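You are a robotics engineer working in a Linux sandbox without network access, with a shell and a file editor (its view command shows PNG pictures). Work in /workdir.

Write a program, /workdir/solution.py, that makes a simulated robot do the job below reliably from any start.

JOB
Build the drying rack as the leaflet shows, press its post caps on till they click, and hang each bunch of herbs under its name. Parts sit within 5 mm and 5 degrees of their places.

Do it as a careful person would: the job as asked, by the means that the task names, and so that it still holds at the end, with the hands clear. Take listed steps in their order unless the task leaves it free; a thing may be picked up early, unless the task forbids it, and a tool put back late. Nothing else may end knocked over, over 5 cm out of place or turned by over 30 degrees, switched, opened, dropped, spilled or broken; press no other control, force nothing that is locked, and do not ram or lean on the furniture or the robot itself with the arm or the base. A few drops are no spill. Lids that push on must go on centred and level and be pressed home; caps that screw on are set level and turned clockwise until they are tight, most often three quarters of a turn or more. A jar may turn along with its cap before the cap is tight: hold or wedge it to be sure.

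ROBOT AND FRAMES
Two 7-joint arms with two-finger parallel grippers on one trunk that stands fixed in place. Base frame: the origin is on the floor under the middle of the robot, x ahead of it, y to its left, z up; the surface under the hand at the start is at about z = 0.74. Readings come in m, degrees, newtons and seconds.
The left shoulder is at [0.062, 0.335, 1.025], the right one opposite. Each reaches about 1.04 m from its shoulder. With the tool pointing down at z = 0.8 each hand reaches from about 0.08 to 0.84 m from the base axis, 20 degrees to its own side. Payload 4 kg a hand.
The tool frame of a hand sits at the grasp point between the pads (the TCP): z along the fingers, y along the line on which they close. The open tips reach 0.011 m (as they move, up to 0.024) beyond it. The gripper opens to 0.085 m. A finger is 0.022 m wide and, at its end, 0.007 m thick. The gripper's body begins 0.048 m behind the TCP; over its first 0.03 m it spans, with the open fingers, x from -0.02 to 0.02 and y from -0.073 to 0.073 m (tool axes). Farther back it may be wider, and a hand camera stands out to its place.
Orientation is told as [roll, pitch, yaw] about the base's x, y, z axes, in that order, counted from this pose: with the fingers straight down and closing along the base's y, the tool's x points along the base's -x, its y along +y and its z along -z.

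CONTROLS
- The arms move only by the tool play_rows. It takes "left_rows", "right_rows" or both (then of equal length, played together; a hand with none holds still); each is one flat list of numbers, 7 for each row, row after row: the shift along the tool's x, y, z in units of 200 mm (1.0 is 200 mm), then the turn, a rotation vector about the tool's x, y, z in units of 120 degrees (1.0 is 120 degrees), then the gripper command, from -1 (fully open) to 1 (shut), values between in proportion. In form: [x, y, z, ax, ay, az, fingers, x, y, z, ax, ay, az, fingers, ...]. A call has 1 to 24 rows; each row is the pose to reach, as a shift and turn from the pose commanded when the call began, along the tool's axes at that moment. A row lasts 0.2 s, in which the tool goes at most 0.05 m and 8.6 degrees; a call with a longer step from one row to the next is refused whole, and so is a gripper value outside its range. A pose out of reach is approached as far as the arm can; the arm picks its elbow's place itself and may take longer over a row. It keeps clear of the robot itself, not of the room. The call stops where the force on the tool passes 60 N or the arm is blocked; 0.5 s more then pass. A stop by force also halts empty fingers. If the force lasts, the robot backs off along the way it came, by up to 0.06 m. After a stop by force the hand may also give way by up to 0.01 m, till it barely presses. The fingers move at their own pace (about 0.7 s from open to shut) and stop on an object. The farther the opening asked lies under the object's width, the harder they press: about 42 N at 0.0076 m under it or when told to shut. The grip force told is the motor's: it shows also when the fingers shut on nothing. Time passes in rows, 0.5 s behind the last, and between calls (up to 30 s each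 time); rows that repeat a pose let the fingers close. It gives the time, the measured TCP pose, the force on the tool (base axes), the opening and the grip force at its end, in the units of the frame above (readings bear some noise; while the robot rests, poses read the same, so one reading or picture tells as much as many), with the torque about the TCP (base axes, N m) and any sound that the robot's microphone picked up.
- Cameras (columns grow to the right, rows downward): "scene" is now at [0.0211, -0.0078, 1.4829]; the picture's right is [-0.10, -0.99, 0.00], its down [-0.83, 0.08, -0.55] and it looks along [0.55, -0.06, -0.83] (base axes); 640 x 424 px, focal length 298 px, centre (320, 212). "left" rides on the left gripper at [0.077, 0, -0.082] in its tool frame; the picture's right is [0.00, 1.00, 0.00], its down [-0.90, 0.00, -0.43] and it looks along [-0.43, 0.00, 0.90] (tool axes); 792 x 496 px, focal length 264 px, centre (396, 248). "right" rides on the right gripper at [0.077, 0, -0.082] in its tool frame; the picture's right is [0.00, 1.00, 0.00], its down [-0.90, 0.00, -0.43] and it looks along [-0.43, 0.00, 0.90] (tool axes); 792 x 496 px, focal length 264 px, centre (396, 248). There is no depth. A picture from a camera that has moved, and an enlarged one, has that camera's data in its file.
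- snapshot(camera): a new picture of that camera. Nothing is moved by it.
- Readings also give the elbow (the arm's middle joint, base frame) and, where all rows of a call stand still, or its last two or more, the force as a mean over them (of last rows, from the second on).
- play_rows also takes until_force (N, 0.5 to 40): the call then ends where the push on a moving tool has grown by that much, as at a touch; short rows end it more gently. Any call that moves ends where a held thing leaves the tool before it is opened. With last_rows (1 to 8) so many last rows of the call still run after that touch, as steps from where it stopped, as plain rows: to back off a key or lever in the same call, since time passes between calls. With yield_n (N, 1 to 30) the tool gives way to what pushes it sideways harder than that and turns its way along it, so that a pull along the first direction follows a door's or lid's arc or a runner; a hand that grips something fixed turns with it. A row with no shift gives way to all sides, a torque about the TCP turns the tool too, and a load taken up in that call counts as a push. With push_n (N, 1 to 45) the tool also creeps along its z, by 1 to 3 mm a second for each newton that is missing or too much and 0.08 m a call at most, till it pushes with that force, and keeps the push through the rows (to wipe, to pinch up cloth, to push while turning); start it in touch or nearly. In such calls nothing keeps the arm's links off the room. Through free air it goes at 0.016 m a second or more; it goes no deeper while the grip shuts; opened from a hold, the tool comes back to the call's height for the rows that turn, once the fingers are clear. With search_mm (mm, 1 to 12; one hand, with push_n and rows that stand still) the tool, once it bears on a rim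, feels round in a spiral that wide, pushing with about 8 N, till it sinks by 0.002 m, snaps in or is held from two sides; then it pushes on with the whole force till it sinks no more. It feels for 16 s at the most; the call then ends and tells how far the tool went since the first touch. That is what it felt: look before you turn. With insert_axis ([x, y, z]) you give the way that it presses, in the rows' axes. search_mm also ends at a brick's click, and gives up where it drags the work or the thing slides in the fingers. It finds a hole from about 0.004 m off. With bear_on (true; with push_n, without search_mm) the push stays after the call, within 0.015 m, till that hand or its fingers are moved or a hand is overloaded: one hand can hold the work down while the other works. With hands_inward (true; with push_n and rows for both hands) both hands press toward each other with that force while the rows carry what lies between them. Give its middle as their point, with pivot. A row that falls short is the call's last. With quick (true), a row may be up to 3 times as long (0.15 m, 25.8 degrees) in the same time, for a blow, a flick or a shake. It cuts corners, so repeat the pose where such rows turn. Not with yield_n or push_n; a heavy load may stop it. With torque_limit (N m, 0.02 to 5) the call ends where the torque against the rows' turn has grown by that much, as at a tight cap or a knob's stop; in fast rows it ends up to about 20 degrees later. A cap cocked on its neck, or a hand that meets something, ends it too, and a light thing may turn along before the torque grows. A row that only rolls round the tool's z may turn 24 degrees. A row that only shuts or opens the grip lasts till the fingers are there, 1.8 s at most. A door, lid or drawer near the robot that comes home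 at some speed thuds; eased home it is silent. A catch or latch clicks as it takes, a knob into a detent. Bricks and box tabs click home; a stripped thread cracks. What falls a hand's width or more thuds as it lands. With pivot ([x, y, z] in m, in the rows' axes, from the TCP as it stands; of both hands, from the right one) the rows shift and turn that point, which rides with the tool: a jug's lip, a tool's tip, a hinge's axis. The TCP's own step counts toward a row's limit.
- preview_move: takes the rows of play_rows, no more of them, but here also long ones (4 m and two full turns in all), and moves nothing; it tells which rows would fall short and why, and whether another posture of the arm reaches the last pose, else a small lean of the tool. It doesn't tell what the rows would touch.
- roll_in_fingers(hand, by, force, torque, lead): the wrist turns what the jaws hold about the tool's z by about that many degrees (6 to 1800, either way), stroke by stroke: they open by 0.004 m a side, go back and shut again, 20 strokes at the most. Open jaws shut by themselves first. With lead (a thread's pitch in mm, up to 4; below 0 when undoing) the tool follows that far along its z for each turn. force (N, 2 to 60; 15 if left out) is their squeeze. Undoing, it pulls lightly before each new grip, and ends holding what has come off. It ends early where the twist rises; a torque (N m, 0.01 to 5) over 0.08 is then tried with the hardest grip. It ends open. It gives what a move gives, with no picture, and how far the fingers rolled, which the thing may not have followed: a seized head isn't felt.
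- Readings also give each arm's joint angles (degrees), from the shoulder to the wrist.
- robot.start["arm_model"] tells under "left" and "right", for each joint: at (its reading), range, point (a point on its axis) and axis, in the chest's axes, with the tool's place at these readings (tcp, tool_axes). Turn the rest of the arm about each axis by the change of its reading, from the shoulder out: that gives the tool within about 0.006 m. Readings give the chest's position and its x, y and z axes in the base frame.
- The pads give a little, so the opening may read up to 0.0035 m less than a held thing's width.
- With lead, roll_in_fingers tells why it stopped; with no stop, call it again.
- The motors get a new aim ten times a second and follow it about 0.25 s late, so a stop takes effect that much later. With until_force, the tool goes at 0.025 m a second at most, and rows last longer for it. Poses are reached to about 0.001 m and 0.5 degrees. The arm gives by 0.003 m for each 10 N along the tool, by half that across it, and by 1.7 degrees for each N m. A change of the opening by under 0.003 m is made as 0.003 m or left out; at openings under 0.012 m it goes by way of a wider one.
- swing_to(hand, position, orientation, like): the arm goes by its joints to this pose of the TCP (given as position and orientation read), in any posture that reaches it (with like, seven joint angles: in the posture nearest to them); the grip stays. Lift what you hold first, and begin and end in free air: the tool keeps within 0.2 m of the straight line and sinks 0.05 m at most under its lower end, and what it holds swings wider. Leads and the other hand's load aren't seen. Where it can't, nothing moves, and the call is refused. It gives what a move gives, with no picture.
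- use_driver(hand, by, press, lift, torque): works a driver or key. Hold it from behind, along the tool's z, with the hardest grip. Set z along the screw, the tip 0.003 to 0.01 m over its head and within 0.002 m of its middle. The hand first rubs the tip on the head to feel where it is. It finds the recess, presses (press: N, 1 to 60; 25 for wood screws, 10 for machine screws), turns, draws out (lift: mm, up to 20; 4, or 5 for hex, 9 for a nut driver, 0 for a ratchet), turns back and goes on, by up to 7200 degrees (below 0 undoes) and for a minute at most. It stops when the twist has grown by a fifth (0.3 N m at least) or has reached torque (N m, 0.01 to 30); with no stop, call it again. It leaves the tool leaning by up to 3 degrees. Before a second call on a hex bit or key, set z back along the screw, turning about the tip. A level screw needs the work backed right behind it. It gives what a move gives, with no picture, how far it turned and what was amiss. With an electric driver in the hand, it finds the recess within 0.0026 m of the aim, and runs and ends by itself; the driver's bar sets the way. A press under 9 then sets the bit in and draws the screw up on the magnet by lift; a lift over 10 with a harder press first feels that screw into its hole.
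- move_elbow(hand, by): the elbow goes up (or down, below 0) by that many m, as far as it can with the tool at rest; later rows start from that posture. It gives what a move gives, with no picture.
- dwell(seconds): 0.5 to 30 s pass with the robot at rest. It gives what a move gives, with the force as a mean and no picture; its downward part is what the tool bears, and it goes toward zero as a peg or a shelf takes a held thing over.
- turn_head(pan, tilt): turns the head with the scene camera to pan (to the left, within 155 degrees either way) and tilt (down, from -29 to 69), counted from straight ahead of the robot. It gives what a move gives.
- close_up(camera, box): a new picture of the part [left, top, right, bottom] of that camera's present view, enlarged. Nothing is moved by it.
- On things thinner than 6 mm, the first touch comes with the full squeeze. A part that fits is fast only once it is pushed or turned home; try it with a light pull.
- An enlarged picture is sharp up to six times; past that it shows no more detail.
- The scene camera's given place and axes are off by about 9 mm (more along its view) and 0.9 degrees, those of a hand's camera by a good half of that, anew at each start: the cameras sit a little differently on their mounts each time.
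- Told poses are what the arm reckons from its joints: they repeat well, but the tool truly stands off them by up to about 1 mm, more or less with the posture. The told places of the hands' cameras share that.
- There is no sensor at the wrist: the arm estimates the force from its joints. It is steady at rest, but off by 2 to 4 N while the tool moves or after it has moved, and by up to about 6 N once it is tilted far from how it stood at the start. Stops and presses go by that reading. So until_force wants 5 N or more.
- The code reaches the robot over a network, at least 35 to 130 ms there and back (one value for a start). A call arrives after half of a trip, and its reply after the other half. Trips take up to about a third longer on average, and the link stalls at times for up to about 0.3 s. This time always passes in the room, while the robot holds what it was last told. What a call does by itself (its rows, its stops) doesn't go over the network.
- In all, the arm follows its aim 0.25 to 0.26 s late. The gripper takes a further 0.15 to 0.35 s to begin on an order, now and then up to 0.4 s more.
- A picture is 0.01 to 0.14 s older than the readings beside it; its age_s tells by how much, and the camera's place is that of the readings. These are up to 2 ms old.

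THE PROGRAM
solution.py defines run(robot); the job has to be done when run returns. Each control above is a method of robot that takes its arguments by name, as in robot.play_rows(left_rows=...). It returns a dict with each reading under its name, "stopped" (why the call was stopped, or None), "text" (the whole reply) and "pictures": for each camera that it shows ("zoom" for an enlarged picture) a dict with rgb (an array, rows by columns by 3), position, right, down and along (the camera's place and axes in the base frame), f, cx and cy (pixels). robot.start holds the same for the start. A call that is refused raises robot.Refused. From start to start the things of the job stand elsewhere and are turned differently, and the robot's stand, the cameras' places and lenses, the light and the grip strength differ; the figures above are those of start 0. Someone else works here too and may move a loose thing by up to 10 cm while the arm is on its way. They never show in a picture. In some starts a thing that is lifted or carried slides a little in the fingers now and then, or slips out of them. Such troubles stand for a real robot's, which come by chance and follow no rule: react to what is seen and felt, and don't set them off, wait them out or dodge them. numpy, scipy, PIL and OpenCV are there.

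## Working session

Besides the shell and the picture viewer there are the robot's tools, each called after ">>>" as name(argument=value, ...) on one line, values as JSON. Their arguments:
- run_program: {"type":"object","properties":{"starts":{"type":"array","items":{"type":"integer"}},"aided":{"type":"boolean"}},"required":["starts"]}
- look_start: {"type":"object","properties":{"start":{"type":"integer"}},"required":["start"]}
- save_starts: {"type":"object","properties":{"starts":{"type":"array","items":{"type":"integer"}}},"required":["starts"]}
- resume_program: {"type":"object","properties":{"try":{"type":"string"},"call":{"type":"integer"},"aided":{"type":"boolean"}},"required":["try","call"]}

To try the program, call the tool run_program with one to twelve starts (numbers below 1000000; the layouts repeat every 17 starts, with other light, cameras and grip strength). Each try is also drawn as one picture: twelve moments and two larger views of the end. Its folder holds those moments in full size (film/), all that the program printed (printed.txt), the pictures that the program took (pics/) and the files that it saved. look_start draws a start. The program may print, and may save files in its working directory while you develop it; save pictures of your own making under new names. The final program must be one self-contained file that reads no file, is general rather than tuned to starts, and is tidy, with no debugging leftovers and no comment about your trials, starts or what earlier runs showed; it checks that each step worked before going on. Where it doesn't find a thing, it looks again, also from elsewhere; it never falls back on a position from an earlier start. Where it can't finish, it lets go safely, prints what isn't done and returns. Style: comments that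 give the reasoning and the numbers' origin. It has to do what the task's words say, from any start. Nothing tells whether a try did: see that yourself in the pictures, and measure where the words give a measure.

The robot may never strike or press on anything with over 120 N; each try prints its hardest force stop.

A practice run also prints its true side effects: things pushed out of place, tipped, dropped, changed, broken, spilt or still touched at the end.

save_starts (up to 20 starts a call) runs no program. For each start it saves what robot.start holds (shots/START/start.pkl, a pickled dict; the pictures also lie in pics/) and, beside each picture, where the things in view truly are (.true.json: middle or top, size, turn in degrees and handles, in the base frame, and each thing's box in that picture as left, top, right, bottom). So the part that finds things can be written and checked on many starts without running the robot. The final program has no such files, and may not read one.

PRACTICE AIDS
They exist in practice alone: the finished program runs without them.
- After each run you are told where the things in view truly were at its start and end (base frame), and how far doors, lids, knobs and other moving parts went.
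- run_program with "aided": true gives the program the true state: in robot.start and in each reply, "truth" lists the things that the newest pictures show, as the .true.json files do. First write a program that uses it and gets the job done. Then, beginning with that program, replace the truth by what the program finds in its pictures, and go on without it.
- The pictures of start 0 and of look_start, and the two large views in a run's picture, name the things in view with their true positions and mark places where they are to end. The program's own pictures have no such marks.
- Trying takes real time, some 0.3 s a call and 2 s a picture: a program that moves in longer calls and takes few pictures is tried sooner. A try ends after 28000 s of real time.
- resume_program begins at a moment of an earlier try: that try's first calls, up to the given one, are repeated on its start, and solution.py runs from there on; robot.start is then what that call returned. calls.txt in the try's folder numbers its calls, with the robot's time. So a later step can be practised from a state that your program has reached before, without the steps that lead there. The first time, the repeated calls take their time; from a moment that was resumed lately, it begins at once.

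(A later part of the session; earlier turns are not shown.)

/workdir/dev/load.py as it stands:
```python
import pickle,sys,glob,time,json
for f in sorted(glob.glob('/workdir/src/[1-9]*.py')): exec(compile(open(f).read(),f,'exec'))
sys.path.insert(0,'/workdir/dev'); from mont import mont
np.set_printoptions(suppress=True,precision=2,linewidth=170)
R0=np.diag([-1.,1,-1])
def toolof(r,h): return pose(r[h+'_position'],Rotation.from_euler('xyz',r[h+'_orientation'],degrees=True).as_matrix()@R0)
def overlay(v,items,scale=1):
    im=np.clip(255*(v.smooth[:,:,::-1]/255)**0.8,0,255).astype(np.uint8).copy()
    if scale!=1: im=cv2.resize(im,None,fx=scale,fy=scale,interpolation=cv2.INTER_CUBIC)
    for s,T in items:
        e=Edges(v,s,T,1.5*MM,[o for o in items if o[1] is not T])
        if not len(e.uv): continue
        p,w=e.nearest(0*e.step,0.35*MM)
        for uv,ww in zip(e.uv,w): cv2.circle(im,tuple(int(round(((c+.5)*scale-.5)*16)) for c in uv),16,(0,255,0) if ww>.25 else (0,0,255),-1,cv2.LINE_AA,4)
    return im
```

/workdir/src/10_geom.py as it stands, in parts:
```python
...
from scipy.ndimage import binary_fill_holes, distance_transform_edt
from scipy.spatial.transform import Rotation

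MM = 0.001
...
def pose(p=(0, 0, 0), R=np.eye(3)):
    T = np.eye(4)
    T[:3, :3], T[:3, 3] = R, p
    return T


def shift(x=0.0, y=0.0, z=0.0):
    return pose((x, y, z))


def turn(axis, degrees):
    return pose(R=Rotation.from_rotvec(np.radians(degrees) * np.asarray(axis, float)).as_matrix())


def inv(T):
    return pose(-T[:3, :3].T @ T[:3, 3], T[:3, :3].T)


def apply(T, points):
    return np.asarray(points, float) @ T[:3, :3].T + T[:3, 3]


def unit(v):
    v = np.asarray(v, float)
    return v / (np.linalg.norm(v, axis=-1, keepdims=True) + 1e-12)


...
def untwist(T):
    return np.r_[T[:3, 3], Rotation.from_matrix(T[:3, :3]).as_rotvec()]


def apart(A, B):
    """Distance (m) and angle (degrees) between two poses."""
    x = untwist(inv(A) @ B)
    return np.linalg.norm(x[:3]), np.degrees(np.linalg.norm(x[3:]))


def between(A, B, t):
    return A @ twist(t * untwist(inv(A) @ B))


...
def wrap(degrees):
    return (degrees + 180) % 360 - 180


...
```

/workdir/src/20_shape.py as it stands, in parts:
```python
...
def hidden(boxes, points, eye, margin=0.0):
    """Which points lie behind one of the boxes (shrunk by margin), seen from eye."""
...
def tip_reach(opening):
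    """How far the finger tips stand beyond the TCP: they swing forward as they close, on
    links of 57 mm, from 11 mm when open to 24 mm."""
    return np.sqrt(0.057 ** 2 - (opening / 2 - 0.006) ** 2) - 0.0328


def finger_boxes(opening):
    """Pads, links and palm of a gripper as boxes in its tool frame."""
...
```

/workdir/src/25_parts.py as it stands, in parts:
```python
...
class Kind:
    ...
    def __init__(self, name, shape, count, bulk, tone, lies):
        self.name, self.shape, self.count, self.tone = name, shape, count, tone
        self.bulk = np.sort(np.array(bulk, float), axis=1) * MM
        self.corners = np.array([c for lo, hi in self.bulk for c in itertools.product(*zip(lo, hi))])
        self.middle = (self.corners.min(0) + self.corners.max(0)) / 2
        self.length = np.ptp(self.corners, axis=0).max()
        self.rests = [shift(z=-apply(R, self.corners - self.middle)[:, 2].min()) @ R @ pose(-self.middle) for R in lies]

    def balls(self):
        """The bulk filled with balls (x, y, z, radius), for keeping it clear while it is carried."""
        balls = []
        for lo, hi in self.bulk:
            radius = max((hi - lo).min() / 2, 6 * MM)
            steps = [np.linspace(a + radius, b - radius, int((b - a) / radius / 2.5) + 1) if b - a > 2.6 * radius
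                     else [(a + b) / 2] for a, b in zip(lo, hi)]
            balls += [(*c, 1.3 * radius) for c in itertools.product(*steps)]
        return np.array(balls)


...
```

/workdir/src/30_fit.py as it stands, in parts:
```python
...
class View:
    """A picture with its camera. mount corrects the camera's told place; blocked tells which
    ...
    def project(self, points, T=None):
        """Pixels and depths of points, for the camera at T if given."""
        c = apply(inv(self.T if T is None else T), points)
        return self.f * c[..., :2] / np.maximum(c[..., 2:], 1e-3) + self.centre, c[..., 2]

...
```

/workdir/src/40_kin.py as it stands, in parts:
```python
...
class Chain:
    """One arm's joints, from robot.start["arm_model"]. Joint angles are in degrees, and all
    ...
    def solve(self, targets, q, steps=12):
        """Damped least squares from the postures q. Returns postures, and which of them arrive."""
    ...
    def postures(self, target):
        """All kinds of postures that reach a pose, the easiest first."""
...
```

View /workdir/pics/m.png

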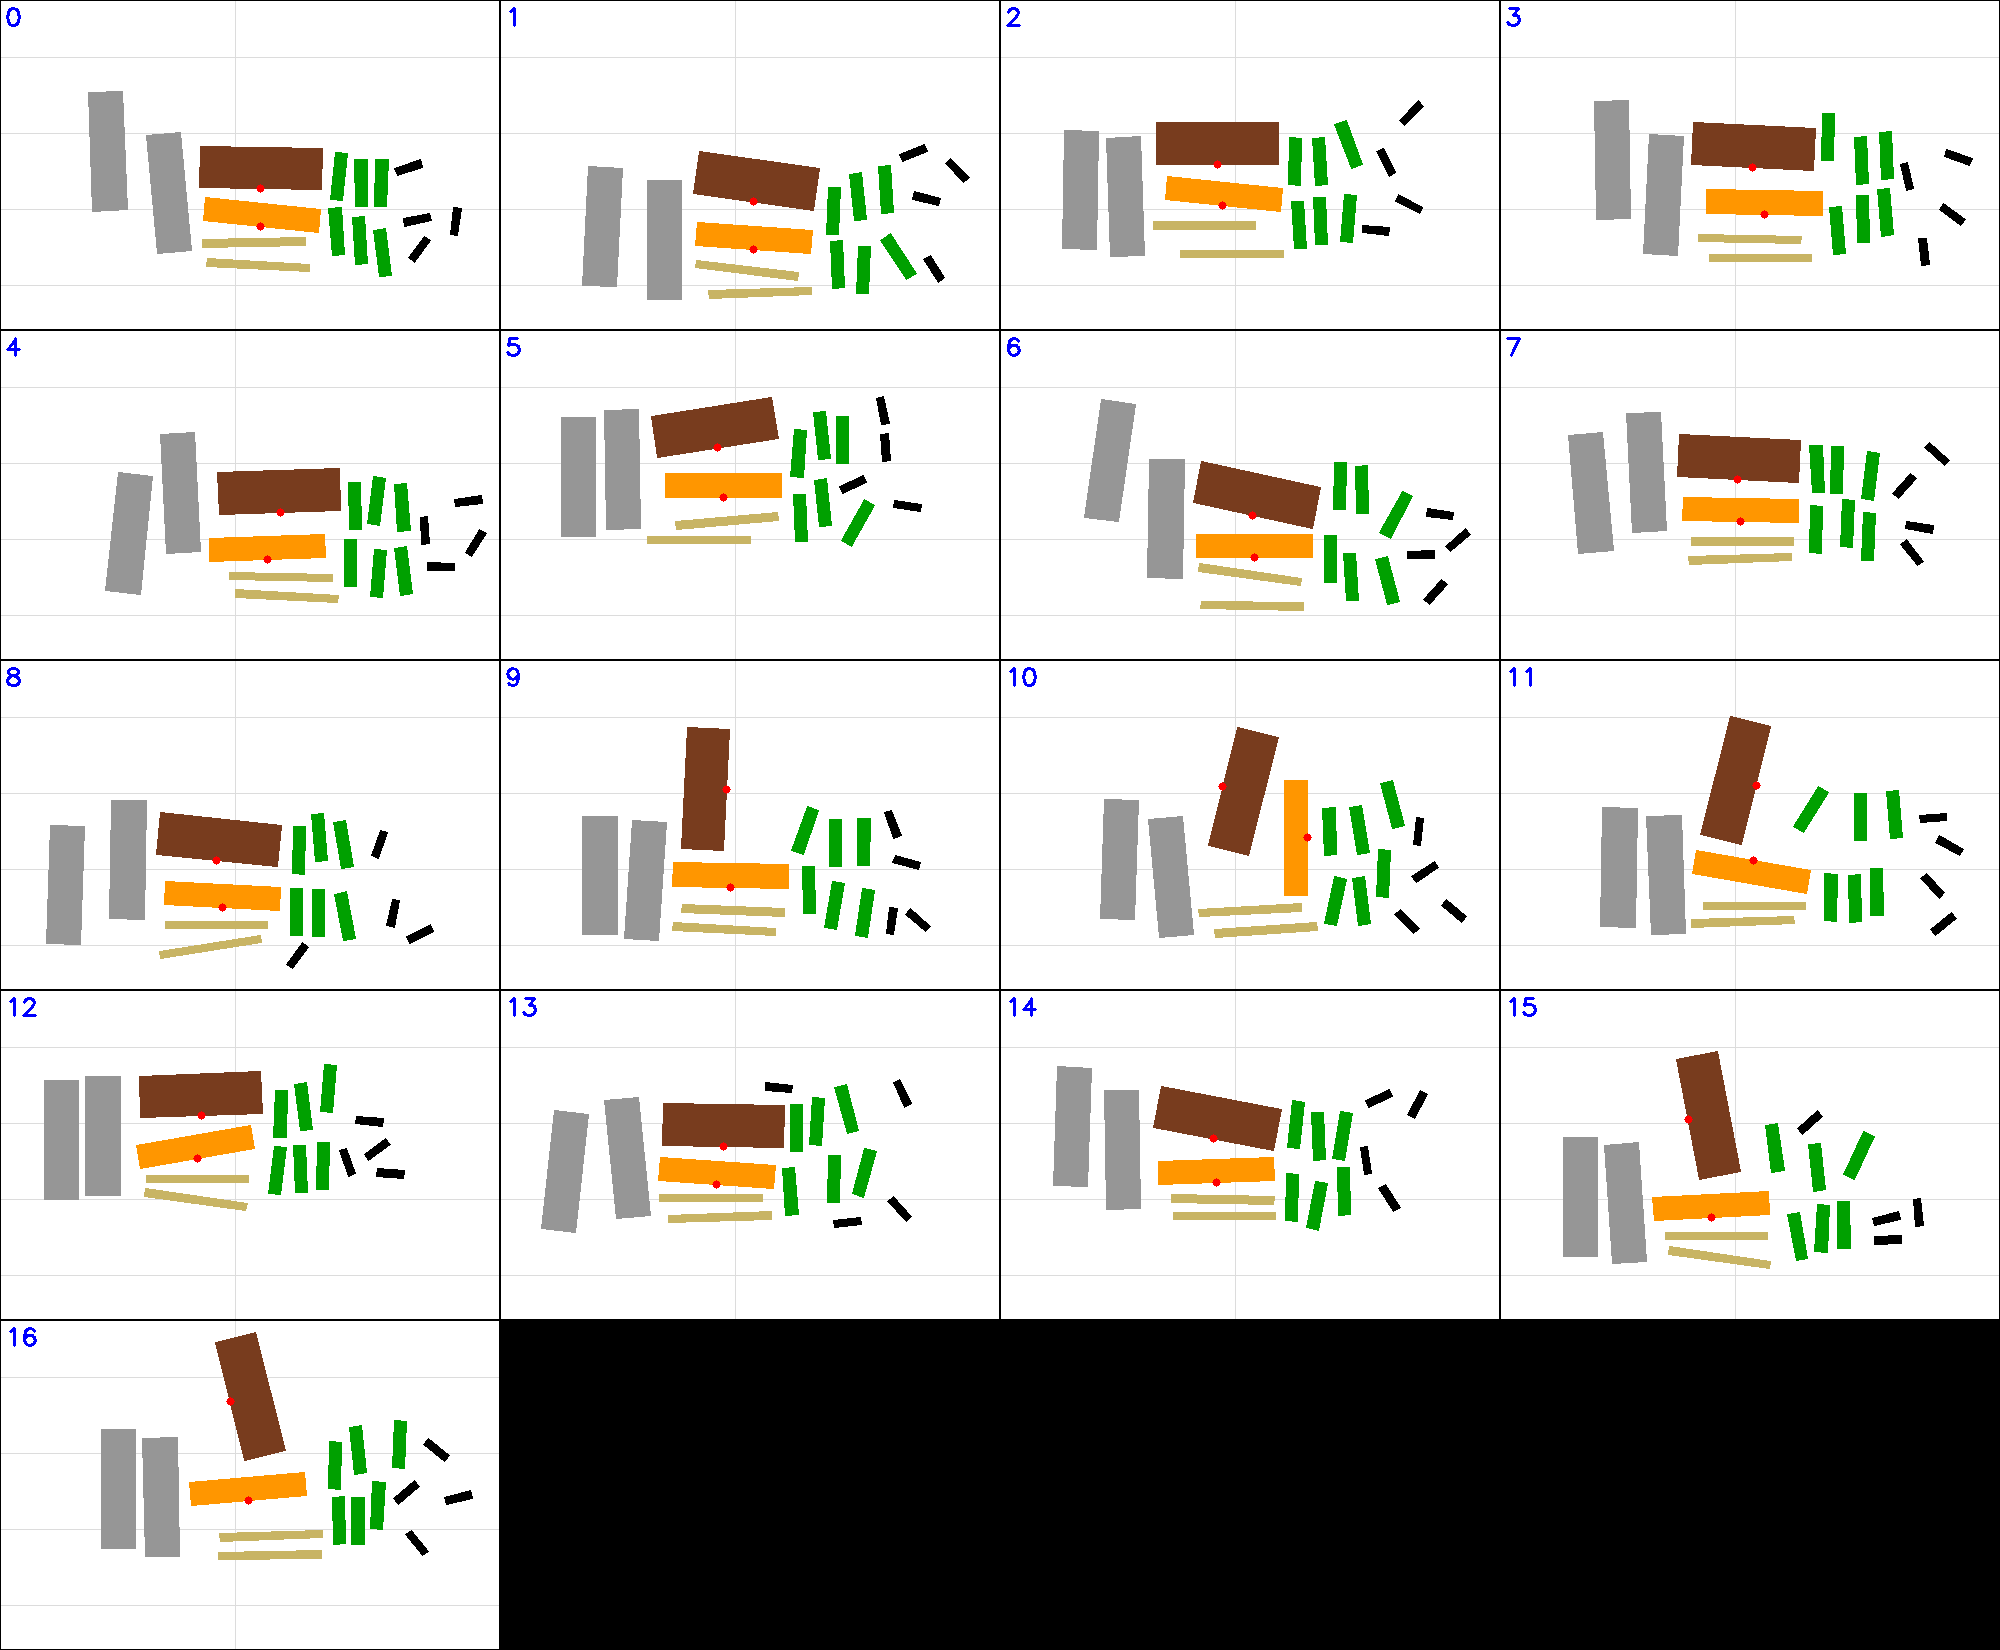

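```bash
cd /workdir; cat > dev/t_elbow.py <<'E'
exec(open('/workdir/dev/load.py').read())
import re
s=pickle.load(open('/workdir/shots/3/start.pkl','rb'))
chest=pose(s['chest position'],np.array(s['chest axes']).T)
C={k:Chain(s['arm_model'][k],chest) for k in('left','right')}
q={k:np.array(s[k+'_joint angles']) for k in C}; T={k:toolof(s,k) for k in C}
for line in open('/workdir/runs/004_start3/printed.txt'):
    if ' go ' not in line: continue
    h=line.split()[0]; L=[json.loads(x) for x in re.findall(r'\[[^\]]*,[^\]]*\]',line)]
    T1=pose(L[0],Rotation.from_euler('xyz',L[1],degrees=True).as_matrix()@R0); q1=np.array(L[3])
    p=q[h][None]
    for t in np.linspace(0,1,30): p,ok=C[h].solve(between(T[h],T1,t),p,4)
    print(h,q1,'pred-real',(p[0]-q1).round(1), 'best',C[h].postures(T1)[:1].round(0))
    q[h],T[h]=q1,T1
L=pickle.load(open('/workdir/runs/004_start3/log.pkl','rb'))
for l in L[::2]:
    im=l['pic']['rgb'].reshape(-1,3).astype(float); m=(im[:,2]>im[:,0]*1.1)&(im[:,2]>40)
    print(l['cam'],l['tag'],m.mean().round(2),np.percentile(im[m],75,axis=0),np.median(np.log((im[m,0]+14)/(im[m,2]+14))).round(3))
E
python3 dev/t_elbow.py
```

```text
left [ 22.7  52.8 -28.   39.7  15.6  98.6 139.3] pred-real [-0.  -0.1  0.2  0.1 -0.2 -0.2 -0. ] best [[ 25.  52. -19.  40.   9.  98. 142.]]
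left [ 16.6  40.8 -19.4  67.3   2.4  73.5  87.8] pred-real [ 0.2 -0.1  0.5  0.1 -0.3 -0.   0.3] best [[ 21.  40. -11.  68.  -3.  73.  92.]]
left [28.3 28.6 -4.3 87.  -3.4 55.4 29.7] pred-real [ 0.4 -0.1  0.6  0.1 -0.4 -0.1  0.3] best [[25. 29. -9. 87. -0. 55. 27.]]
left [ 49.3  69.8   0.7  10.6  16.3 116.7  44.5] pred-real [ 0.1 -0.1  0.4  0.3 -0.4 -0.1 -0. ] best []
left [ 24.4  77.3 -15.5   2.9  14.7 108.2 131.7] pred-real [-0.1 -0.3 -0.4  0.9  0.4 -0.5 -0.2] best []
left [ 18.8  63.1 -23.5  48.9  13.1  83.6 144.7] pred-real [-0.   0.  -0.1 -0.1  0.   0.  -0. ] best [[ 18.  63. -25.  49.  14.  84. 144.]]
left [-17.8  50.  -65.6 109.8  56.9  34.  175.3] pred-real [   7.3   -9.1   16.1    0.4  -24.2   -9.9 -339.4] best [[ 19.  30.  -4. 111. -39.  26. -99.]]
left [ 69.6  26.2   6.8 119.5  42.3  29.4  79.9] pred-real [-24.6   3.  -33.3  -0.9  18.5  12.4 -16.7] best [[  31.   36.  -48.  118. -110.  -53. -124.]]
left [  3.5  42.1 -19.5  94.1   9.2  60.4 154.5] pred-real [-0.2  0.  -0.3 -0.1  0.2  0.  -0.1] best [[  0.  43. -25.  94.  13.  61. 151.]]
left [-38.6  62.9 -84.4 106.5  66.8  57.8 175.6] pred-real [  13.2  -24.9   38.6    0.5  -45.6  -25.5 -322.7] best [[  8.  29.   4. 108. -33.  35. -98.]]
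left [-46.5  64.2 -62.9  78.7  52.3  85.6 160.3] pred-real [-0.1  0.  -0.1  0.   0.   0.1 -0. ] best [[  -6.   48.   21.   81.  -11.   68. -152.]]
left [ -57.3   95.2 -118.2   89.8   86.8  117.4  175.5] pred-real [  -5.   -30.2   42.3   -0.1  -30.8  -38.9 -345.6] best [[ -27.   39.   -1.   91.   -5.   56. -121.]]
left [ -68.2   58.1 -109.9  102.8   54.1   99.7  136.6] pred-real [  9.4  14.6 -15.7   0.2   7.7  18.9 -13.7] best [[  21.   12.   50.  105.  -10.   67. -148.]]
right [   2.9   45.5   37.1   97.2  -21.6   60.1 -138.3] pred-real [-0.3 -0.1 -0.5 -0.   0.4 -0.1 -0.4] best [[  -6.   42.   22.   97.  -10.   57. -149.]]
right [-57.6  31.7  -3.6 113.  -32.4  53.2 -41.7] pred-real [ 6.5 -0.2  9.   0.2 -4.4  2.6  4.6] best [[-53.  32.   2. 113. -35.  55. -39.]]
right [  25.2   53.2   47.9   84.8  -33.9   74.3 -151.2] pred-real [-10.6  -5.4 -21.1  -0.5  15.2  -6.  -12.5] best [[ -23.   54.  -44.   82. -147.  -73.  -26.]]
right [-20.6  37.   17.8 103.2 -47.   60.9 -43.3] pred-real [ 0.2  0.   0.4  0.  -0.1  0.1  0.1] best [[-31.  36.   3. 103. 141. -55. 130.]]
right [  56.4   53.2   63.2  101.   -47.1   75.8 -156.1] pred-real [ -8.9  -8.4 -18.7  -0.4  12.1  -9.7 -11.6] best [[  7.  40. -19.  99.   7.  57. 152.]]
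right [  55.9   75.9  105.6   89.5  -73.9  117.4 -175.4] pred-real [ -1.7 -23.9 -33.8  -0.   21.9 -29.2 346.1] best [[ 18.  35.   2.  88. -11.  66. 136.]]
right [  51.6   63.3   87.8   61.6  -63.3  110.3 -167.8] pred-real [ -0.4   7.2  14.9  -0.  -12.1   9.2   3.4] best [[ 14.  45. -19.  59.   8.  86. 150.]]
left ov 0.54 [ 89. 113. 126.] -0.293
left ov 0.34 [ 82. 103. 116.] -0.288
left ov 0.4 [ 84. 106. 119.] -0.288
left ov 0.26 [ 83. 105. 117.] -0.29
left sock 0.4 [ 81. 102. 114.] -0.282
left rail 0.41 [ 96. 117. 131.] -0.265
left peg 0.32 [ 81. 102. 113.] -0.278
left holes 0.24 [ 84. 105. 117.] -0.291
left tenonz 0.62 [ 89. 113. 128.] -0.302
left earz 0.68 [ 83. 105. 117.] -0.285
left screenz 0.53 [ 83. 102. 112.] -0.241
left capz 0.96 [ 94. 119. 132.] -0.302
left capz 0.99 [ 94. 118. 132.] -0.301
right keyz 0.82 [107. 132. 146.] -0.286
right keyz 0.78 [ 93. 117. 130.] -0.29
right bunchz 0.83 [ 92. 114. 127.] -0.266
right bunchz 0.79 [ 90. 112. 125.] -0.28
right tenonz 0.54 [ 92. 113. 124.] -0.246
right ovz 0.55 [ 95. 117. 129.] -0.253
right ovz 0.63 [ 86. 105. 115.] -0.245
right grip 0.53 [ 85. 105. 115.] -0.241
```

```bash
cd /workdir; cat > src/40_kin.py <<'E'
# ---------------------------------------------------------------- kinematics

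class Chain:
    """One arm's joints, from robot.start["arm_model"]. Joint angles are in degrees, and all
    methods work on many postures at once."""

    def __init__(self, model, chest):
        self.rest = np.array(model["at"])
        self.low, self.high = np.array(model["range"]).T
        self.points = apply(chest, model["point"])
        self.axes = unit(np.array(model["axis"]) @ chest[:3, :3].T)
        self.tool = chest @ pose(model["tcp"], Rotation.from_matrix(np.array(model["tool_axes"]).T).as_matrix())
        self.cross = np.array([np.cross(np.eye(3), a) for a in self.axes])
        self.shoulder, self.wrist = self.points[1], apply(inv(self.tool), self.points[5])
        self.span = np.linalg.norm(np.diff(self.points[[1, 3, 5]], axis=0), axis=1).sum()

    def forward(self, q):
        """Tool poses, and each joint's point and axis."""
        q = np.radians(np.atleast_2d(q) - self.rest)
        R, t = np.tile(np.eye(3), (len(q), 1, 1)), np.zeros((len(q), 3))
        points, axes = np.zeros((2, len(q), 7, 3))
        for j, K in enumerate(self.cross):
            points[:, j], axes[:, j] = R @ self.points[j] + t, R @ self.axes[j]
            R = R @ (np.eye(3) + np.sin(q[:, j, None, None]) * K + (1 - np.cos(q[:, j, None, None])) * (K @ K))
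            t = points[:, j] - R @ self.points[j]
        T = np.tile(np.eye(4), (len(q), 1, 1))
        T[:, :3, :3], T[:, :3, 3] = R @ self.tool[:3, :3], R @ self.tool[:3, 3] + t
        return T, points, axes

    def solve(self, targets, q, steps=12):
        """Damped least squares from the postures q. Returns postures, and which of them arrive."""
        q = np.array(np.atleast_2d(q), float)
        targets = np.broadcast_to(targets, (len(q), 4, 4))
        lever = np.r_[1, 1, 1, 0.3, 0.3, 0.3]  # a turn counts at the hand's length
        for step in range(steps + 1):
            T, points, axes = self.forward(q)
            spin = Rotation.from_matrix(targets[:, :3, :3] @ T[:, :3, :3].transpose(0, 2, 1)).as_rotvec()
            error = np.hstack([targets[:, :3, 3] - T[:, :3, 3], spin]) * lever
            size = np.linalg.norm(error, axis=1)
            if step == steps or size.max() < 0.2 * MM:
                return q, size < 1 * MM
            J = np.concatenate([np.cross(axes, T[:, None, :3, 3] - points), axes], axis=2) * lever
            damping = (1e-4 + 0.1 * size ** 2)[:, None, None] * np.eye(6)
            q += np.degrees(J @ np.linalg.solve(J.transpose(0, 2, 1) @ J + damping, error[..., None]))[..., 0]

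    def strain(self, q):
        """How awkward postures are: near a joint's stop, arm stretched, wrist straight, or elbow
        low or turned in. Infinite within 4 degrees of a stop or 15 of a straight elbow."""
        q = np.atleast_2d(q)
        room = np.minimum(q - self.low, self.high - q)
        elbow = self.forward(q)[1][:, 3]
        cost = np.sum(np.maximum(0, 1 - room / (30, 30, 30, 20, 30, 25, 25)) ** 2, axis=1) * 3
        cost += np.maximum(0, 1 - q[:, 3] / 45) ** 2 * 6 + np.maximum(0, 1 - np.abs(q[:, 5]) / 25) ** 2
        cost += ((self.shoulder[2] + 0.42 - elbow[:, 2]) / 0.35) ** 2
        cost += (np.maximum(0, 0.2 - elbow[:, 1] * np.sign(self.shoulder[1])) / 0.2) ** 2
        return np.where((room.min(1) > 4) & (q[:, 3] > 15), cost, np.inf)

    def reaches(self, poses):
        return np.linalg.norm(np.array([apply(T, self.wrist) for T in poses]) - self.shoulder, axis=1).max() < self.span

    def postures(self, target):
        """Different postures that reach a pose with the upper arm leaning forward, the easiest first."""
        limits = (-60, 10, -60, 40, -150, -100, -170), (60, 80, 60, 120, 150, 100, 170)
        q, arrived = self.solve(target, np.random.default_rng(0).uniform(*limits, (60, 7)), 18)
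        q = wrap(q)
        backward = q[:, 1] < 0  # the same arm, with the shoulder's joints half a turn round
        q[backward, :3] = wrap(q[backward, :3] * (1, -1, 1) + (180, 0, 180)) if backward.any() else 0
        q, again = self.solve(target, q, 4)
        cost = np.where(arrived & again, self.strain(q), np.inf)
        kept = []
        for i in np.argsort(cost)[:np.isfinite(cost).sum()]:
            if all(np.abs(q[i] - k).max() > 12 for k in kept):
                kept.append(q[i])
        return np.array(kept).reshape(-1, 7)

    def trace(self, q, poses):
        """The postures (steps, starts, 7) through which the arm follows poses from each start q,
        and the greatest strain on each way. The arm moves its joints as little as it can."""
        steps, fine = [np.atleast_2d(q)], True
        for T in poses:
            q, arrived = self.solve(T, steps[-1], 5)
            fine &= arrived & (np.abs(q - steps[-1]).max(1) < 25)
            steps.append(q)
        steps = np.array(steps[1:])
        return steps, np.where(fine, self.strain(steps.reshape(-1, 7)).reshape(len(steps), -1).max(0), np.inf)


def stride(A, B, step, degrees):
    """How many steps of this length and turn lie between two poses."""
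    distance, angle = apart(A, B)
    return max(distance / step, angle / degrees)


def straight(poses, step=0.03, degrees=6):
    """Poses close together along the straight moves from each of these to the next."""
    filled = [poses[0]]
    for A, B in zip(poses, poses[1:]):
        count = int(stride(A, B, step, degrees)) + 1
        filled += [between(A, B, (i + 1) / count) for i in range(count)]
    return filled


def paced(poses, step, degrees):
    """Rows along poses, none longer than these steps, speeding up and slowing down over two
    rows. Each list is for one call, and repeats its last row so that the arm settles."""
    way = np.cumsum([0] + [stride(A, B, step, degrees) + 1e-9 for A, B in zip(poses, poses[1:])])
    calls = int(way[-1] / 20) + 1
    for part in range(calls):
        length = way[-1] / calls
        count = int(np.ceil(length)) + (2 if length > 2 else 1 if length > 0.3 else 0)
        speeds = np.minimum(np.minimum(np.arange(count) + 1, count - np.arange(count)), 3)
        marks = np.interp(length * (part + np.cumsum(speeds) / speeds.sum()), way, np.arange(len(poses)))
        index = np.minimum(marks.astype(int), len(poses) - 2)
        rows = [between(poses[i], poses[i + 1], mark - i) for i, mark in zip(index, marks)]
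        yield rows + rows[-1:]


E
cat > src/45_clear.py <<'E'
# ---------------------------------------------------------------- keeping clear

def hand_balls(opening):
    """A gripper with its camera and wrist as balls (x, y, z, radius) in the tool frame."""
    y, z = opening / 2 / MM, tip_reach(opening) / MM
    balls = [(0, 0, -92, 42), (0, 0, -130, 47), (0, 0, -175, 50), (0, 0, -220, 50), (0, 0, -265, 52),
             (77, 0, -90, 24), (50, 0, -112, 26), (-45, 0, -100, 22)]
    for s in (-1, 1):
        balls += [(x, s * (y + 3.8), z - back, 3.8) for x in (-7.2, 0, 7.2) for back in (3.8, 13, 22, 31)]
        balls += [(0, s * (y + 14), z - 47, 14), (60, s * 25, -155, 33), (0, s * 22, -68, 22)]
        balls += [(x, s * (0.6 * y + 34), -62, 15) for x in (-6, 6)]
    return np.array(balls) * MM


def placed(balls, poses):
    """Balls given in a frame, for each of that frame's poses."""
    poses = np.reshape(poses, (-1, 4, 4))
    centres = balls[:, :3] @ poses[:, :3, :3].transpose(0, 2, 1) + poses[:, None, :3, 3]
    return np.concatenate([centres, np.broadcast_to(balls[:, 3:], centres.shape[:2] + (1,))], axis=2)


def behind(balls, points, eye):
    """Which points the balls hide from eye."""
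    far, near = np.linalg.norm(points - eye, axis=1), np.linalg.norm(balls[:, :3] - eye, axis=1)
    cone = np.sqrt(np.maximum(0, 1 - (balls[:, 3] / near) ** 2)).astype(np.float32)
    cosines = unit(points - eye).astype(np.float32) @ unit(balls[:, :3] - eye).T.astype(np.float32)
    return ((cosines > cone) & (far[:, None] > near)).any(1)


class Obstacles:
    """What a hand must keep clear of: things as (boxes, pose), and balls."""

    FAR = 0.04  # wider gaps are not told apart

    def __init__(self, things, balls):
        boxes = [(apply(T, box.mean(0)), T[:3, :3], np.ptp(box, axis=0) / 2, 0) for some, T in things for box in some]
        boxes += [(ball[:3], np.eye(3), np.zeros(3), ball[3]) for ball in balls]
        self.centres, self.axes, self.halves, self.radii = map(np.array, zip(*boxes))
        self.sizes = np.linalg.norm(self.halves, axis=1) + self.radii

    def gap(self, balls):
        """The least gap for each set of balls (sets, balls, 4)."""
        flat = balls.reshape(-1, 4)
        b, o = np.nonzero(cdist(flat[:, :3], self.centres) < flat[:, 3:] + self.sizes + self.FAR)
        local = np.einsum("ni,nij->nj", flat[b, :3] - self.centres[o], self.axes[o])
        gaps = np.linalg.norm(np.maximum(np.abs(local) - self.halves[o], 0), axis=1) - flat[b, 3] - self.radii[o]
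        least = np.full(len(balls), self.FAR)
        np.minimum.at(least, b // balls.shape[1], gaps)
        return least


E
cat > src/50_hand.py <<'E'
# ---------------------------------------------------------------- the robot

DOWN = turn(Y, 180)  # the tool at orientation [0, 0, 0]
OPEN = 0.085


class Trouble(Exception):
    """A step did not go as planned."""


class Body:
    """The robot with its latest readings."""

    def __init__(self, robot):
        self.robot, self.reading = robot, robot.start
        self.hands = [Hand(self, "left"), Hand(self, "right")]
        self.scene = Camera(self, "scene")

    def call(self, control, **arguments):
        self.reading = getattr(self.robot, control)(**arguments)
        return self.reading


class Camera:
    """A camera on a hand or on the head, with the correction of its told place."""

    def __init__(self, body, name, hand=None):
        self.body, self.name, self.hand = body, name, hand
        self.mount = np.eye(4)
        self.table = None  # the bare table's colour in this camera
        self.first = View(self, body.robot.start["pictures"][name])
        self.told = inv(self.carrier()) @ self.first.T

    def carrier(self):
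        return self.hand.tool if self.hand else np.eye(4)

    def place(self):
        return self.carrier() @ self.told @ self.mount

    def look(self, points=None):
        """A new view: the whole picture, or as enlarged as will still show the points."""
        whole, box = self.first.size, None
        if points is not None:
            uv = np.clip(self.first.project(points, self.place())[0], 0, whole)
            size = whole * max((np.ptp(uv, axis=0) / whole).max() * 1.1, 1 / 6)  # sharp up to six times
            if size[0] < 0.8 * whole[0]:
                corner = np.clip((uv.min(0) + uv.max(0) - size) / 2, 0, whole - size)
                box = [int(v) for v in np.r_[corner, corner + size]]
        reply = self.body.call("close_up", camera=self.name, box=box) if box else self.body.call("snapshot", camera=self.name)
        return View(self, reply["pictures"]["zoom" if box else self.name], self.mount, self.blocked())

    def blocked(self):
        """A test for what the robot hides from this camera as it stands now."""
        balls = np.vstack([h.limbs(h.q)[0] if h is self.hand else h.balls(h.q, False)[0] for h in self.body.hands])
        if not self.hand:
            return lambda points, eye: behind(balls, points, eye)
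        into, fingers = inv(self.hand.tool), finger_boxes(self.hand.width)
        return lambda points, eye: behind(balls, points, eye) | hidden(fingers, apply(into, points), apply(into, eye))


class Hand:
    """One arm with its gripper. load is the part it holds, and grip that part's pose in the tool frame."""

    def __init__(self, body, name):
        self.body, self.name = body, name
        start = body.reading
        self.chain = Chain(start["arm_model"][name], pose(start["chest position"], np.array(start["chest axes"]).T))
        self.side = np.sign(self.chain.shoulder[1])
        self.opening, self.load, self.grip = OPEN, None, None
        self.camera = Camera(body, name, self)

    def read(self, what):
        return np.array(self.body.reading[f"{self.name}_{what}"])

    @property
    def tool(self):
        R = Rotation.from_euler("xyz", self.read("orientation"), degrees=True).as_matrix()
        return pose(self.read("position"), R) @ DOWN

    @property
    def q(self):
        return self.read("joint angles")

    @property
    def width(self):
        return float(self.read("width"))

    @property
    def other(self):
        return self.body.hands[self is self.body.hands[0]]

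    def limbs(self, q):
        """Upper arm and forearm as balls, for each posture."""
        shoulder, elbow, wrist = self.chain.forward(q)[1][:, [1, 3, 5]].transpose(1, 0, 2)
        centres = [a + t * (b - a) for a, b, count in ((shoulder, elbow, 6), (elbow, wrist, 5))
                   for t in np.arange(1, count + 1) / count]
        return np.concatenate([np.stack(centres, axis=1), np.full((len(elbow), len(centres), 1), 0.062)], axis=2)

    def balls(self, q, loaded=True):
        """The whole arm as balls, with what it holds, for each posture."""
        balls = hand_balls(self.width if self.load else max(self.width, self.opening))
        if self.load and loaded:
            balls = np.vstack([balls, placed(self.load.kind.balls, self.grip)[0]])
        return np.concatenate([self.limbs(q), placed(balls, self.chain.forward(q)[0])], axis=1)

    # ---- moves along a given way

    def play(self, poses, **options):
        """One call's rows through these poses of the TCP. Returns why it stopped, or None."""
        moves = [untwist(inv(self.tool) @ T) for T in poses]
        rows = [[*(x[:3] / 0.2), *(np.degrees(x[3:]) / 120), 1 - 2 * self.opening / OPEN] for x in moves]
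        return self.body.call("play_rows", **{f"{self.name}_rows": np.ravel(rows).tolist()}, **options)["stopped"]

    def follow(self, poses, step=0.045, degrees=8.0):
        """Goes through poses in free air, by at most these steps a row."""
        for rows in paced([self.tool] + list(poses), step, degrees):
            stopped = self.play(rows)
            if stopped or stride(self.tool, rows[-1], 0.01, 3) > 1:
                raise Trouble(f"the {self.name} arm fell short of its way ({stopped})")

    def go(self, T, step=0.025):
        self.follow([T], step, 6.0)

    def hone(self, T, tolerance=0.15 * MM):
        """Goes to T, and corrects until the readings agree."""
        for _ in range(4):
            if stride(self.tool, T, tolerance, 0.1) < 1:
                break
            self.go(T, 0.01)

    def feel(self, T, force, step=1.5 * MM):
        """Creeps to T, or until the push grows by force. Tells whether it met something. A stop
        takes 0.25 s, so at 1.5 mm a row the arm (0.3 mm per N) presses some 6 N harder."""
        poses = straight([self.tool, T], step, 2)[1:]
        return any(self.play(poses[i:i + 24], until_force=force) for i in range(0, len(poses), 24))

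    def fingers(self, opening):
        """Opens or shuts the fingers; a single row lasts till they are there."""
        self.opening = float(np.clip(opening, 0, OPEN))
        self.play([self.tool])

    # ---- moves by a way of its own

    def ways(self, poses, obstacles):
        """Postures at the first pose from which straight moves reach the others, with their strains."""
        q = self.chain.postures(poses[0])[:10] if self.chain.reaches(poses) else []
        return self.usable(q, poses, obstacles) if len(q) else (np.zeros((0, 7)), np.zeros(0))

    def usable(self, q, poses, obstacles):
        steps, strain = self.chain.trace(q, straight(poses))
        clear = obstacles.gap(self.limbs(steps.reshape(-1, 7))).reshape(len(steps), -1).min(0) > 0.005
        strain = strain + (steps[0, :, 5] < 0)  # to bend the wrist the other way takes a swing
        good = clear & np.isfinite(strain)
        return np.atleast_2d(q)[good], strain[good]

    def route(self, goal, obstacles):
        """Postures that lead clear of the obstacles to the goal when joined by even turns of the
        joints, or None. They are picked from postures above both ends and nearer the robot."""
        ends = np.array([self.q, goal])
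        mixed = ends[0] + np.array([0, 0, 0.3, 0.5, 0.7, 1, 1])[:, None] * (ends[1] - ends[0])
        seeds, targets = [], []
        for q, T in zip(mixed[1:-1], self.chain.forward(mixed[1:-1])[0]):
            for back, out, up in itertools.product((0, 0.1, 0.2), (0, 0.15), (0, 0.07, 0.15, 0.25, 0.35)):
                seeds.append(q)
                targets.append(shift(-back, out * self.side, up) @ T)
        vias, arrived = self.chain.solve(np.array(targets), seeds)
        gaps = obstacles.gap(self.balls(ends))
        vias = vias[arrived & np.isfinite(self.chain.strain(vias)) & (obstacles.gap(self.balls(vias)) > 0.03)]
        nodes = np.vstack([ends, vias])
        places = self.chain.forward(nodes)[0][:, :3, 3]
        lengths = cdist(nodes, nodes) + 200 * cdist(places, places) + 15  # degrees; a corner costs 15
        checked = set()
        for _ in range(150):
            before = dijkstra(lengths, indices=0, return_predecessors=True)[1]
            chain = [1]
            while before[chain[-1]] >= 0:
                chain.append(before[chain[-1]])
            if chain[-1] != 0:
                return None
            for a, b in zip(chain, chain[1:]):
                if (a, b) not in checked:
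                    path = joint_path(nodes[[a, b]])
                    # 25 mm all along, but no more near an end than that end has itself.
                    near = cdist(self.chain.forward(path)[0][:, :3, 3], places[:2])
                    if (obstacles.gap(self.balls(path)) < np.minimum(0.025, (gaps - 2 * MM + near / 4).min(1))).any():
                        lengths[a, b] = lengths[b, a] = np.inf
                        break
                    checked.add((a, b))
            else:
                return nodes[chain[::-1]]
        return None

    def travel(self, poses, obstacles):
        """Goes round the obstacles to the first pose, in a posture fit for straight moves to the others."""
        goals, strains = self.ways(poses, obstacles)
        order = np.argsort(strains + np.linalg.norm(goals - self.q, axis=1) / 150)[:3]
        routes = [nodes for nodes in (self.route(goals[i], obstacles) for i in order[:2]) if nodes is not None]
        if not routes:
            raise Trouble(f"the {self.name} arm finds no way")
        for nodes in routes:
            tools = list(self.chain.forward(joint_path(nodes))[0][1:-1]) + poses[:1]
            # Rows leave the elbow to the arm; they will do if it then arrives as fit as planned.
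            steps, strain = self.chain.trace(self.q, tools)
            then = self.usable(steps[-1], poses, obstacles)[1]
            clear = obstacles.gap(self.limbs(steps[:, 0])).min() > 0.005
            if np.isfinite(strain[0]) and clear and len(then) and then[0] < strains[order[0]] + 0.8:
                note("rows", self.name, len(nodes), "to", steps[-1, 0], "strain", then[0], strains[order[0]])  # dev
                return self.follow(tools)
        note("swing", self.name, len(routes[0]), self.q, "to", routes[0][-1], strains[order[0]])  # dev
        for q in joint_path(routes[0], 70)[1:]:
            self.swing(q)
        self.go(poses[0])

    def swing(self, q):
        T = self.chain.forward(q)[0][0] @ DOWN
        angles = Rotation.from_matrix(T[:3, :3]).as_euler("xyz", degrees=True)
        try:
            self.body.call("swing_to", hand=self.name, position=T[:3, 3].tolist(), orientation=angles.tolist(), like=q.tolist())
        except self.body.robot.Refused as refusal:
            raise Trouble(f"the {self.name} arm cannot swing ({refusal})") from refusal


def joint_path(nodes, step=4):
    """Postures at most step degrees apart along even turns from node to node."""
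    parts = [np.linspace(a, b, int(np.abs(b - a).max() / step) + 2)[1:] for a, b in zip(nodes, nodes[1:])]
    return np.vstack([nodes[:1]] + parts)


E
python3 - <<'E'
import re
p='/workdir/src/10_geom.py'; s=open(p).read()
s=s.replace("from scipy.spatial.transform","from scipy.optimize import linear_sum_assignment\nfrom scipy.sparse.csgraph import dijkstra\nfrom scipy.spatial.distance import cdist\nfrom scipy.spatial.transform")
open(p,'w').write(s)
p='/workdir/src/25_parts.py'; s=open(p).read()
s=s.replace("""        self.rests = [shift""","""        self.balls = self.filled()
        self.rests = [shift""").replace("def balls(self):","def filled(self):")
open(p,'w').write(s)
E
python3 - <<'E'
import pickle,numpy as np
for i in range(37):
    s=pickle.load(open(f'/workdir/shots/{i}/start.pkl','rb'))
    print(i,s['left_position'],np.round(s['left_joint angles']).astype(int),s['right_position'],np.round(s['right_joint angles']).astype(int),s['head pan, tilt'],s['left_orientation'],s['right_orientation'])
print([k for k in s])
E
```

```text
0 [0.4525, 0.0847, 1.0536] [ 18  23 -21  78   8  81 141] [0.4654, -0.3952, 1.0117] [  42   32   80   96  -32   80 -137] [-5.8, 56.5] [0.0, 0.0, 0.0] [0.0, 0.0, -0.1]
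1 [0.3761, 0.0096, 1.0366] [ 42  20  -4  83   2  76 133] [0.5501, -0.5355, 1.0177] [   0   36   44   70  -24   84 -139] [-2.0, 57.1] [0.0, 0.0, 0.0] [0.0, -0.1, -0.1]
2 [0.5147, 0.1753, 0.9893] [ -4  30 -36  83  18  73 146] [0.4695, -0.2744, 1.0511] [-39  35 -81  87  35  87 138] [0.0, 53.6] [0.0, 0.0, 0.0] [0.0, -0.1, -0.1]
3 [0.5385, 0.0739, 1.0345] [ 14  36 -29  62  17  86 141] [0.5386, -0.5258, 1.0079] [   0   33   40   74  -21   80 -141] [-4.3, 55.0] [0.0, 0.0, 0.0] [0.0, -0.1, 0.0]
4 [0.4579, 0.0413, 0.9828] [ 24  29 -20  81  10  71 136] [0.3719, -0.4639, 0.9896] [   4    8   31  110   -5   63 -151] [-6.6, 56.0] [0.0, 0.0, -0.1] [0.0, -0.1, 0.0]
5 [0.4394, 0.1354, 1.0901] [ -2  20 -43  79  14  86 140] [0.4532, -0.2996, 1.0582] [-46  35 -86  89  35  88 139] [8.2, 51.8] [-0.1, -0.1, -0.1] [0.0, 0.0, 0.0]
6 [0.4594, 0.0185, 0.9814] [ 37  30  -1  79   1  72 142] [0.511, -0.5519, 0.9884] [  -6   31   34   80  -17   74 -139] [-3.9, 55.1] [0.0, 0.0, 0.0] [0.0, 0.0, 0.0]
7 [0.4565, 0.0569, 0.9989] [ 20  28 -22  82  11  73 136] [0.4218, -0.3433, 1.0836] [118 -38  77  94  37  95 140] [-0.1, 52.1] [-0.1, 0.0, 0.0] [0.0, -0.1, -0.1]
8 [0.4945, 0.2265, 1.0539] [-15  25 -44  81  17  82 151] [0.4663, -0.2794, 1.0858] [-39  30 -77  82  30  90 144] [1.4, 60.2] [0.0, 0.0, 0.3] [0.0, -0.1, 0.0]
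9 [0.5187, 0.1625, 0.9926] [ -4  33 -41  80  22  75 142] [0.5014, -0.3767, 1.0122] [  29   25   52   89  -20   75 -154] [-3.9, 55.1] [0.0, 0.0, 0.1] [-0.1, 0.0, 0.2]
10 [0.3741, 0.0381, 1.0252] [ 39  18  -5  89   2  73 136] [0.4304, -0.332, 1.0914] [120 -34  81  91  34  94 142] [-6.1, 54.8] [0.0, 0.0, 0.0] [0.0, -0.1, 0.0]
11 [0.3747, 0.0335, 1.0074] [ 38  19  -6  91   2  70 135] [0.4696, -0.4157, 1.0103] [  37   32   78   95  -32   80 -135] [-5.0, 54.0] [0.0, 0.0, 0.0] [0.0, 0.0, 0.0]
12 [0.4932, 0.2288, 1.0274] [ -7  22 -30  85  11  75 157] [0.4182, -0.1917, 1.0707] [-17  16 -49  89  12  80 146] [4.9, 49.9] [0.0, -0.1, 0.0] [0.0, -0.1, 0.0]
13 [0.5023, 0.2073, 1.0407] [ -7  25 -35  80  14  79 152] [0.482, -0.2521, 1.0114] [-32  34 -69  90  32  79 139] [0.0, 42.8] [0.0, 0.0, 0.0] [0.1, -0.1, 0.0]
14 [0.5277, 0.1311, 1.0261] [  0  34 -41  72  22  82 140] [0.4776, -0.259, 1.0344] [-34  33 -72  88  31  82 141] [1.4, 51.7] [0.0, -0.1, 0.0] [0.0, -0.1, 0.0]
15 [0.4481, 0.103, 1.0492] [  9  23 -32  81  12  80 139] [0.4815, -0.2526, 1.022] [-32  33 -69  88  31  80 140] [1.1, 54.1] [0.0, 0.0, 0.1] [0.1, 0.0, -0.1]
16 [0.5404, 0.0563, 1.0644] [ 20  36 -22  54  13  91 143] [0.485, -0.3976, 1.0557] [  29   22   56   86  -18   81 -152] [-7.8, 51.1] [0.1, 0.0, 0.1] [0.0, -0.2, 0.1]
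17 [0.4544, 0.0721, 1.0884] [ 22  23 -18  71   7  87 141] [0.5341, -0.3626, 1.0042] [  30   32   56   84  -26   78 -152] [-7.0, 56.1] [0.0, 0.0, 0.0] [0.0, -0.1, 0.0]
18 [0.5354, 0.0944, 1.0147] [ 11  35 -28  68  16  81 142] [0.4822, -0.4971, 1.082] [  11   24   52   77  -19   88 -141] [-3.9, 58.2] [0.0, 0.0, 0.1] [0.0, 0.0, 0.1]
19 [0.4492, 0.0993, 1.0663] [ 14  22 -25  78   9  82 142] [0.4784, -0.2582, 1.022] [-35  38 -79  89  38  84 135] [5.8, 53.1] [0.0, 0.0, 0.0] [0.0, -0.1, -0.1]
20 [0.4555, 0.0642, 1.091] [ 24  24 -17  69   6  88 141] [0.4682, -0.417, 1.0244] [  24   20   50   93  -16   75 -151] [-9.3, 55.6] [-0.1, 0.0, 0.0] [0.1, -0.1, 0.0]
21 [0.3764, 0.0073, 1.0505] [ 43  20  -3  81   1  79 134] [0.4174, -0.5031, 1.0899] [   4   13   38   86   -8   84 -145] [-14.2, 58.8] [-0.1, -0.1, 0.0] [-0.1, -0.1, 0.0]
22 [0.5318, 0.1116, 0.9862] [  8  35 -31  74  17  76 142] [0.4551, -0.2969, 1.0802] [-45  32 -83  85  32  90 143] [6.0, 49.6] [0.0, 0.0, 0.0] [0.0, 0.0, -0.1]
23 [0.5403, 0.0607, 1.0853] [ 20  36 -21  51  12  95 144] [0.5385, -0.4226, 1.0106] [  21   32   55   81  -27   80 -146] [-7.1, 56.1] [0.0, -0.1, -0.1] [-0.1, -0.2, 0.1]
24 [0.3758, 0.0166, 1.0094] [ 39  21  -8  88   3  72 133] [0.4796, -0.404, 1.0611] [  28   21   56   86  -18   82 -152] [-4.6, 52.9] [0.0, 0.0, 0.0] [0.1, 0.0, 0.2]
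25 [0.5168, 0.1678, 1.0038] [ -5  31 -40  80  20  76 144] [0.4947, -0.2236, 0.9956] [-23  34 -60  88  30  76 140] [7.2, 67.8] [0.0, 0.0, 0.0] [0.0, 0.0, 0.1]
26 [0.5236, 0.1479, 1.0272] [ -2  33 -42  74  21  81 142] [0.5451, -0.31, 0.9944] [-31  40 -62  80  35  80 149] [-1.5, 54.6] [0.1, 0.0, 0.0] [0.1, -0.1, 0.0]
27 [0.5425, 0.0321, 1.0871] [ 23  39 -22  46  14  97 141] [0.5008, -0.3896, 1.0088] [  37   35   76   90  -34   82 -138] [-4.1, 54.4] [0.0, -0.1, -0.1] [0.1, 0.0, 0.1]
28 [0.4547, 0.0654, 1.0874] [ 22  24 -20  70   8  87 140] [0.4608, -0.4671, 1.023] [  15   21   48   92  -16   75 -145] [-9.1, 53.8] [0.0, 0.0, -0.1] [0.0, 0.0, 0.0]
29 [0.519, 0.1605, 0.9948] [ -4  33 -41  80  21  75 142] [0.5107, -0.1881, 0.9889] [-12  33 -48  84  25  74 141] [2.8, 50.2] [0.0, -0.1, -0.2] [0.1, -0.1, -0.2]
30 [0.5173, 0.1667, 0.9927] [  2  29 -28  81  14  73 149] [0.4655, -0.2797, 1.0636] [-40  34 -81  86  33  88 140] [4.1, 52.0] [-0.1, 0.1, -0.2] [0.0, 0.0, -0.1]
31 [0.517, 0.1672, 1.0072] [  3  28 -27  80  13  75 150] [0.4743, -0.2651, 1.0068] [-28  26 -55  92  22  73 150] [2.5, 52.7] [0.0, 0.0, 0.0] [0.0, 0.0, 0.0]
32 [0.4454, 0.1137, 1.0807] [ 10  20 -28  78  10  84 142] [0.4931, -0.2278, 1.0511] [-26  33 -67  81  30  85 140] [5.4, 54.4] [0.0, -0.1, -0.1] [0.1, -0.1, 0.0]
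33 [0.5432, 0.0186, 1.0629] [ 25  40 -18  48  12  94 141] [0.4917, -0.4517, 1.0322] [  22   27   58   86  -23   80 -142] [-9.6, 51.1] [0.0, 0.0, 0.0] [-0.1, -0.1, -0.1]
34 [0.456, 0.0613, 1.0197] [ 23  26 -17  80   8  76 140] [0.4849, -0.3975, 1.054] [  28   22   55   86  -18   81 -152] [-6.0, 57.0] [0.0, 0.0, 0.1] [0.0, -0.1, 0.0]
35 [0.4569, 0.0504, 1.0167] [ 23  27 -20  78   9  76 137] [0.4827, -0.4639, 1.0712] [  18   23   54   81  -18   85 -144] [-4.2, 57.9] [0.1, 0.1, 0.0] [-0.1, 0.0, 0.0]
36 [0.5117, 0.1825, 1.0421] [ -4  28 -36  77  16  81 149] [0.5604, -0.3553, 0.9902] [  27   35   52   80  -28   78 -154] [1.7, 53.3] [0.0, 0.0, -0.2] [0.0, 0.0, 0.0]
['stopped', 'text', 'time', 'left_position', 'left_orientation', 'left_wrist_force', 'left_wrist_torque', 'left_width', 'left_finger_force', 'left_joint angles', 'left_elbow', 'right_position', 'right_orientation', 'right_wrist_force', 'right_wrist_torque', 'right_width', 'right_finger_force', 'right_joint angles', 'right_elbow', 'chest position', 'chest axes', 'head pan, tilt', 'pictures', 'arm_model']
```

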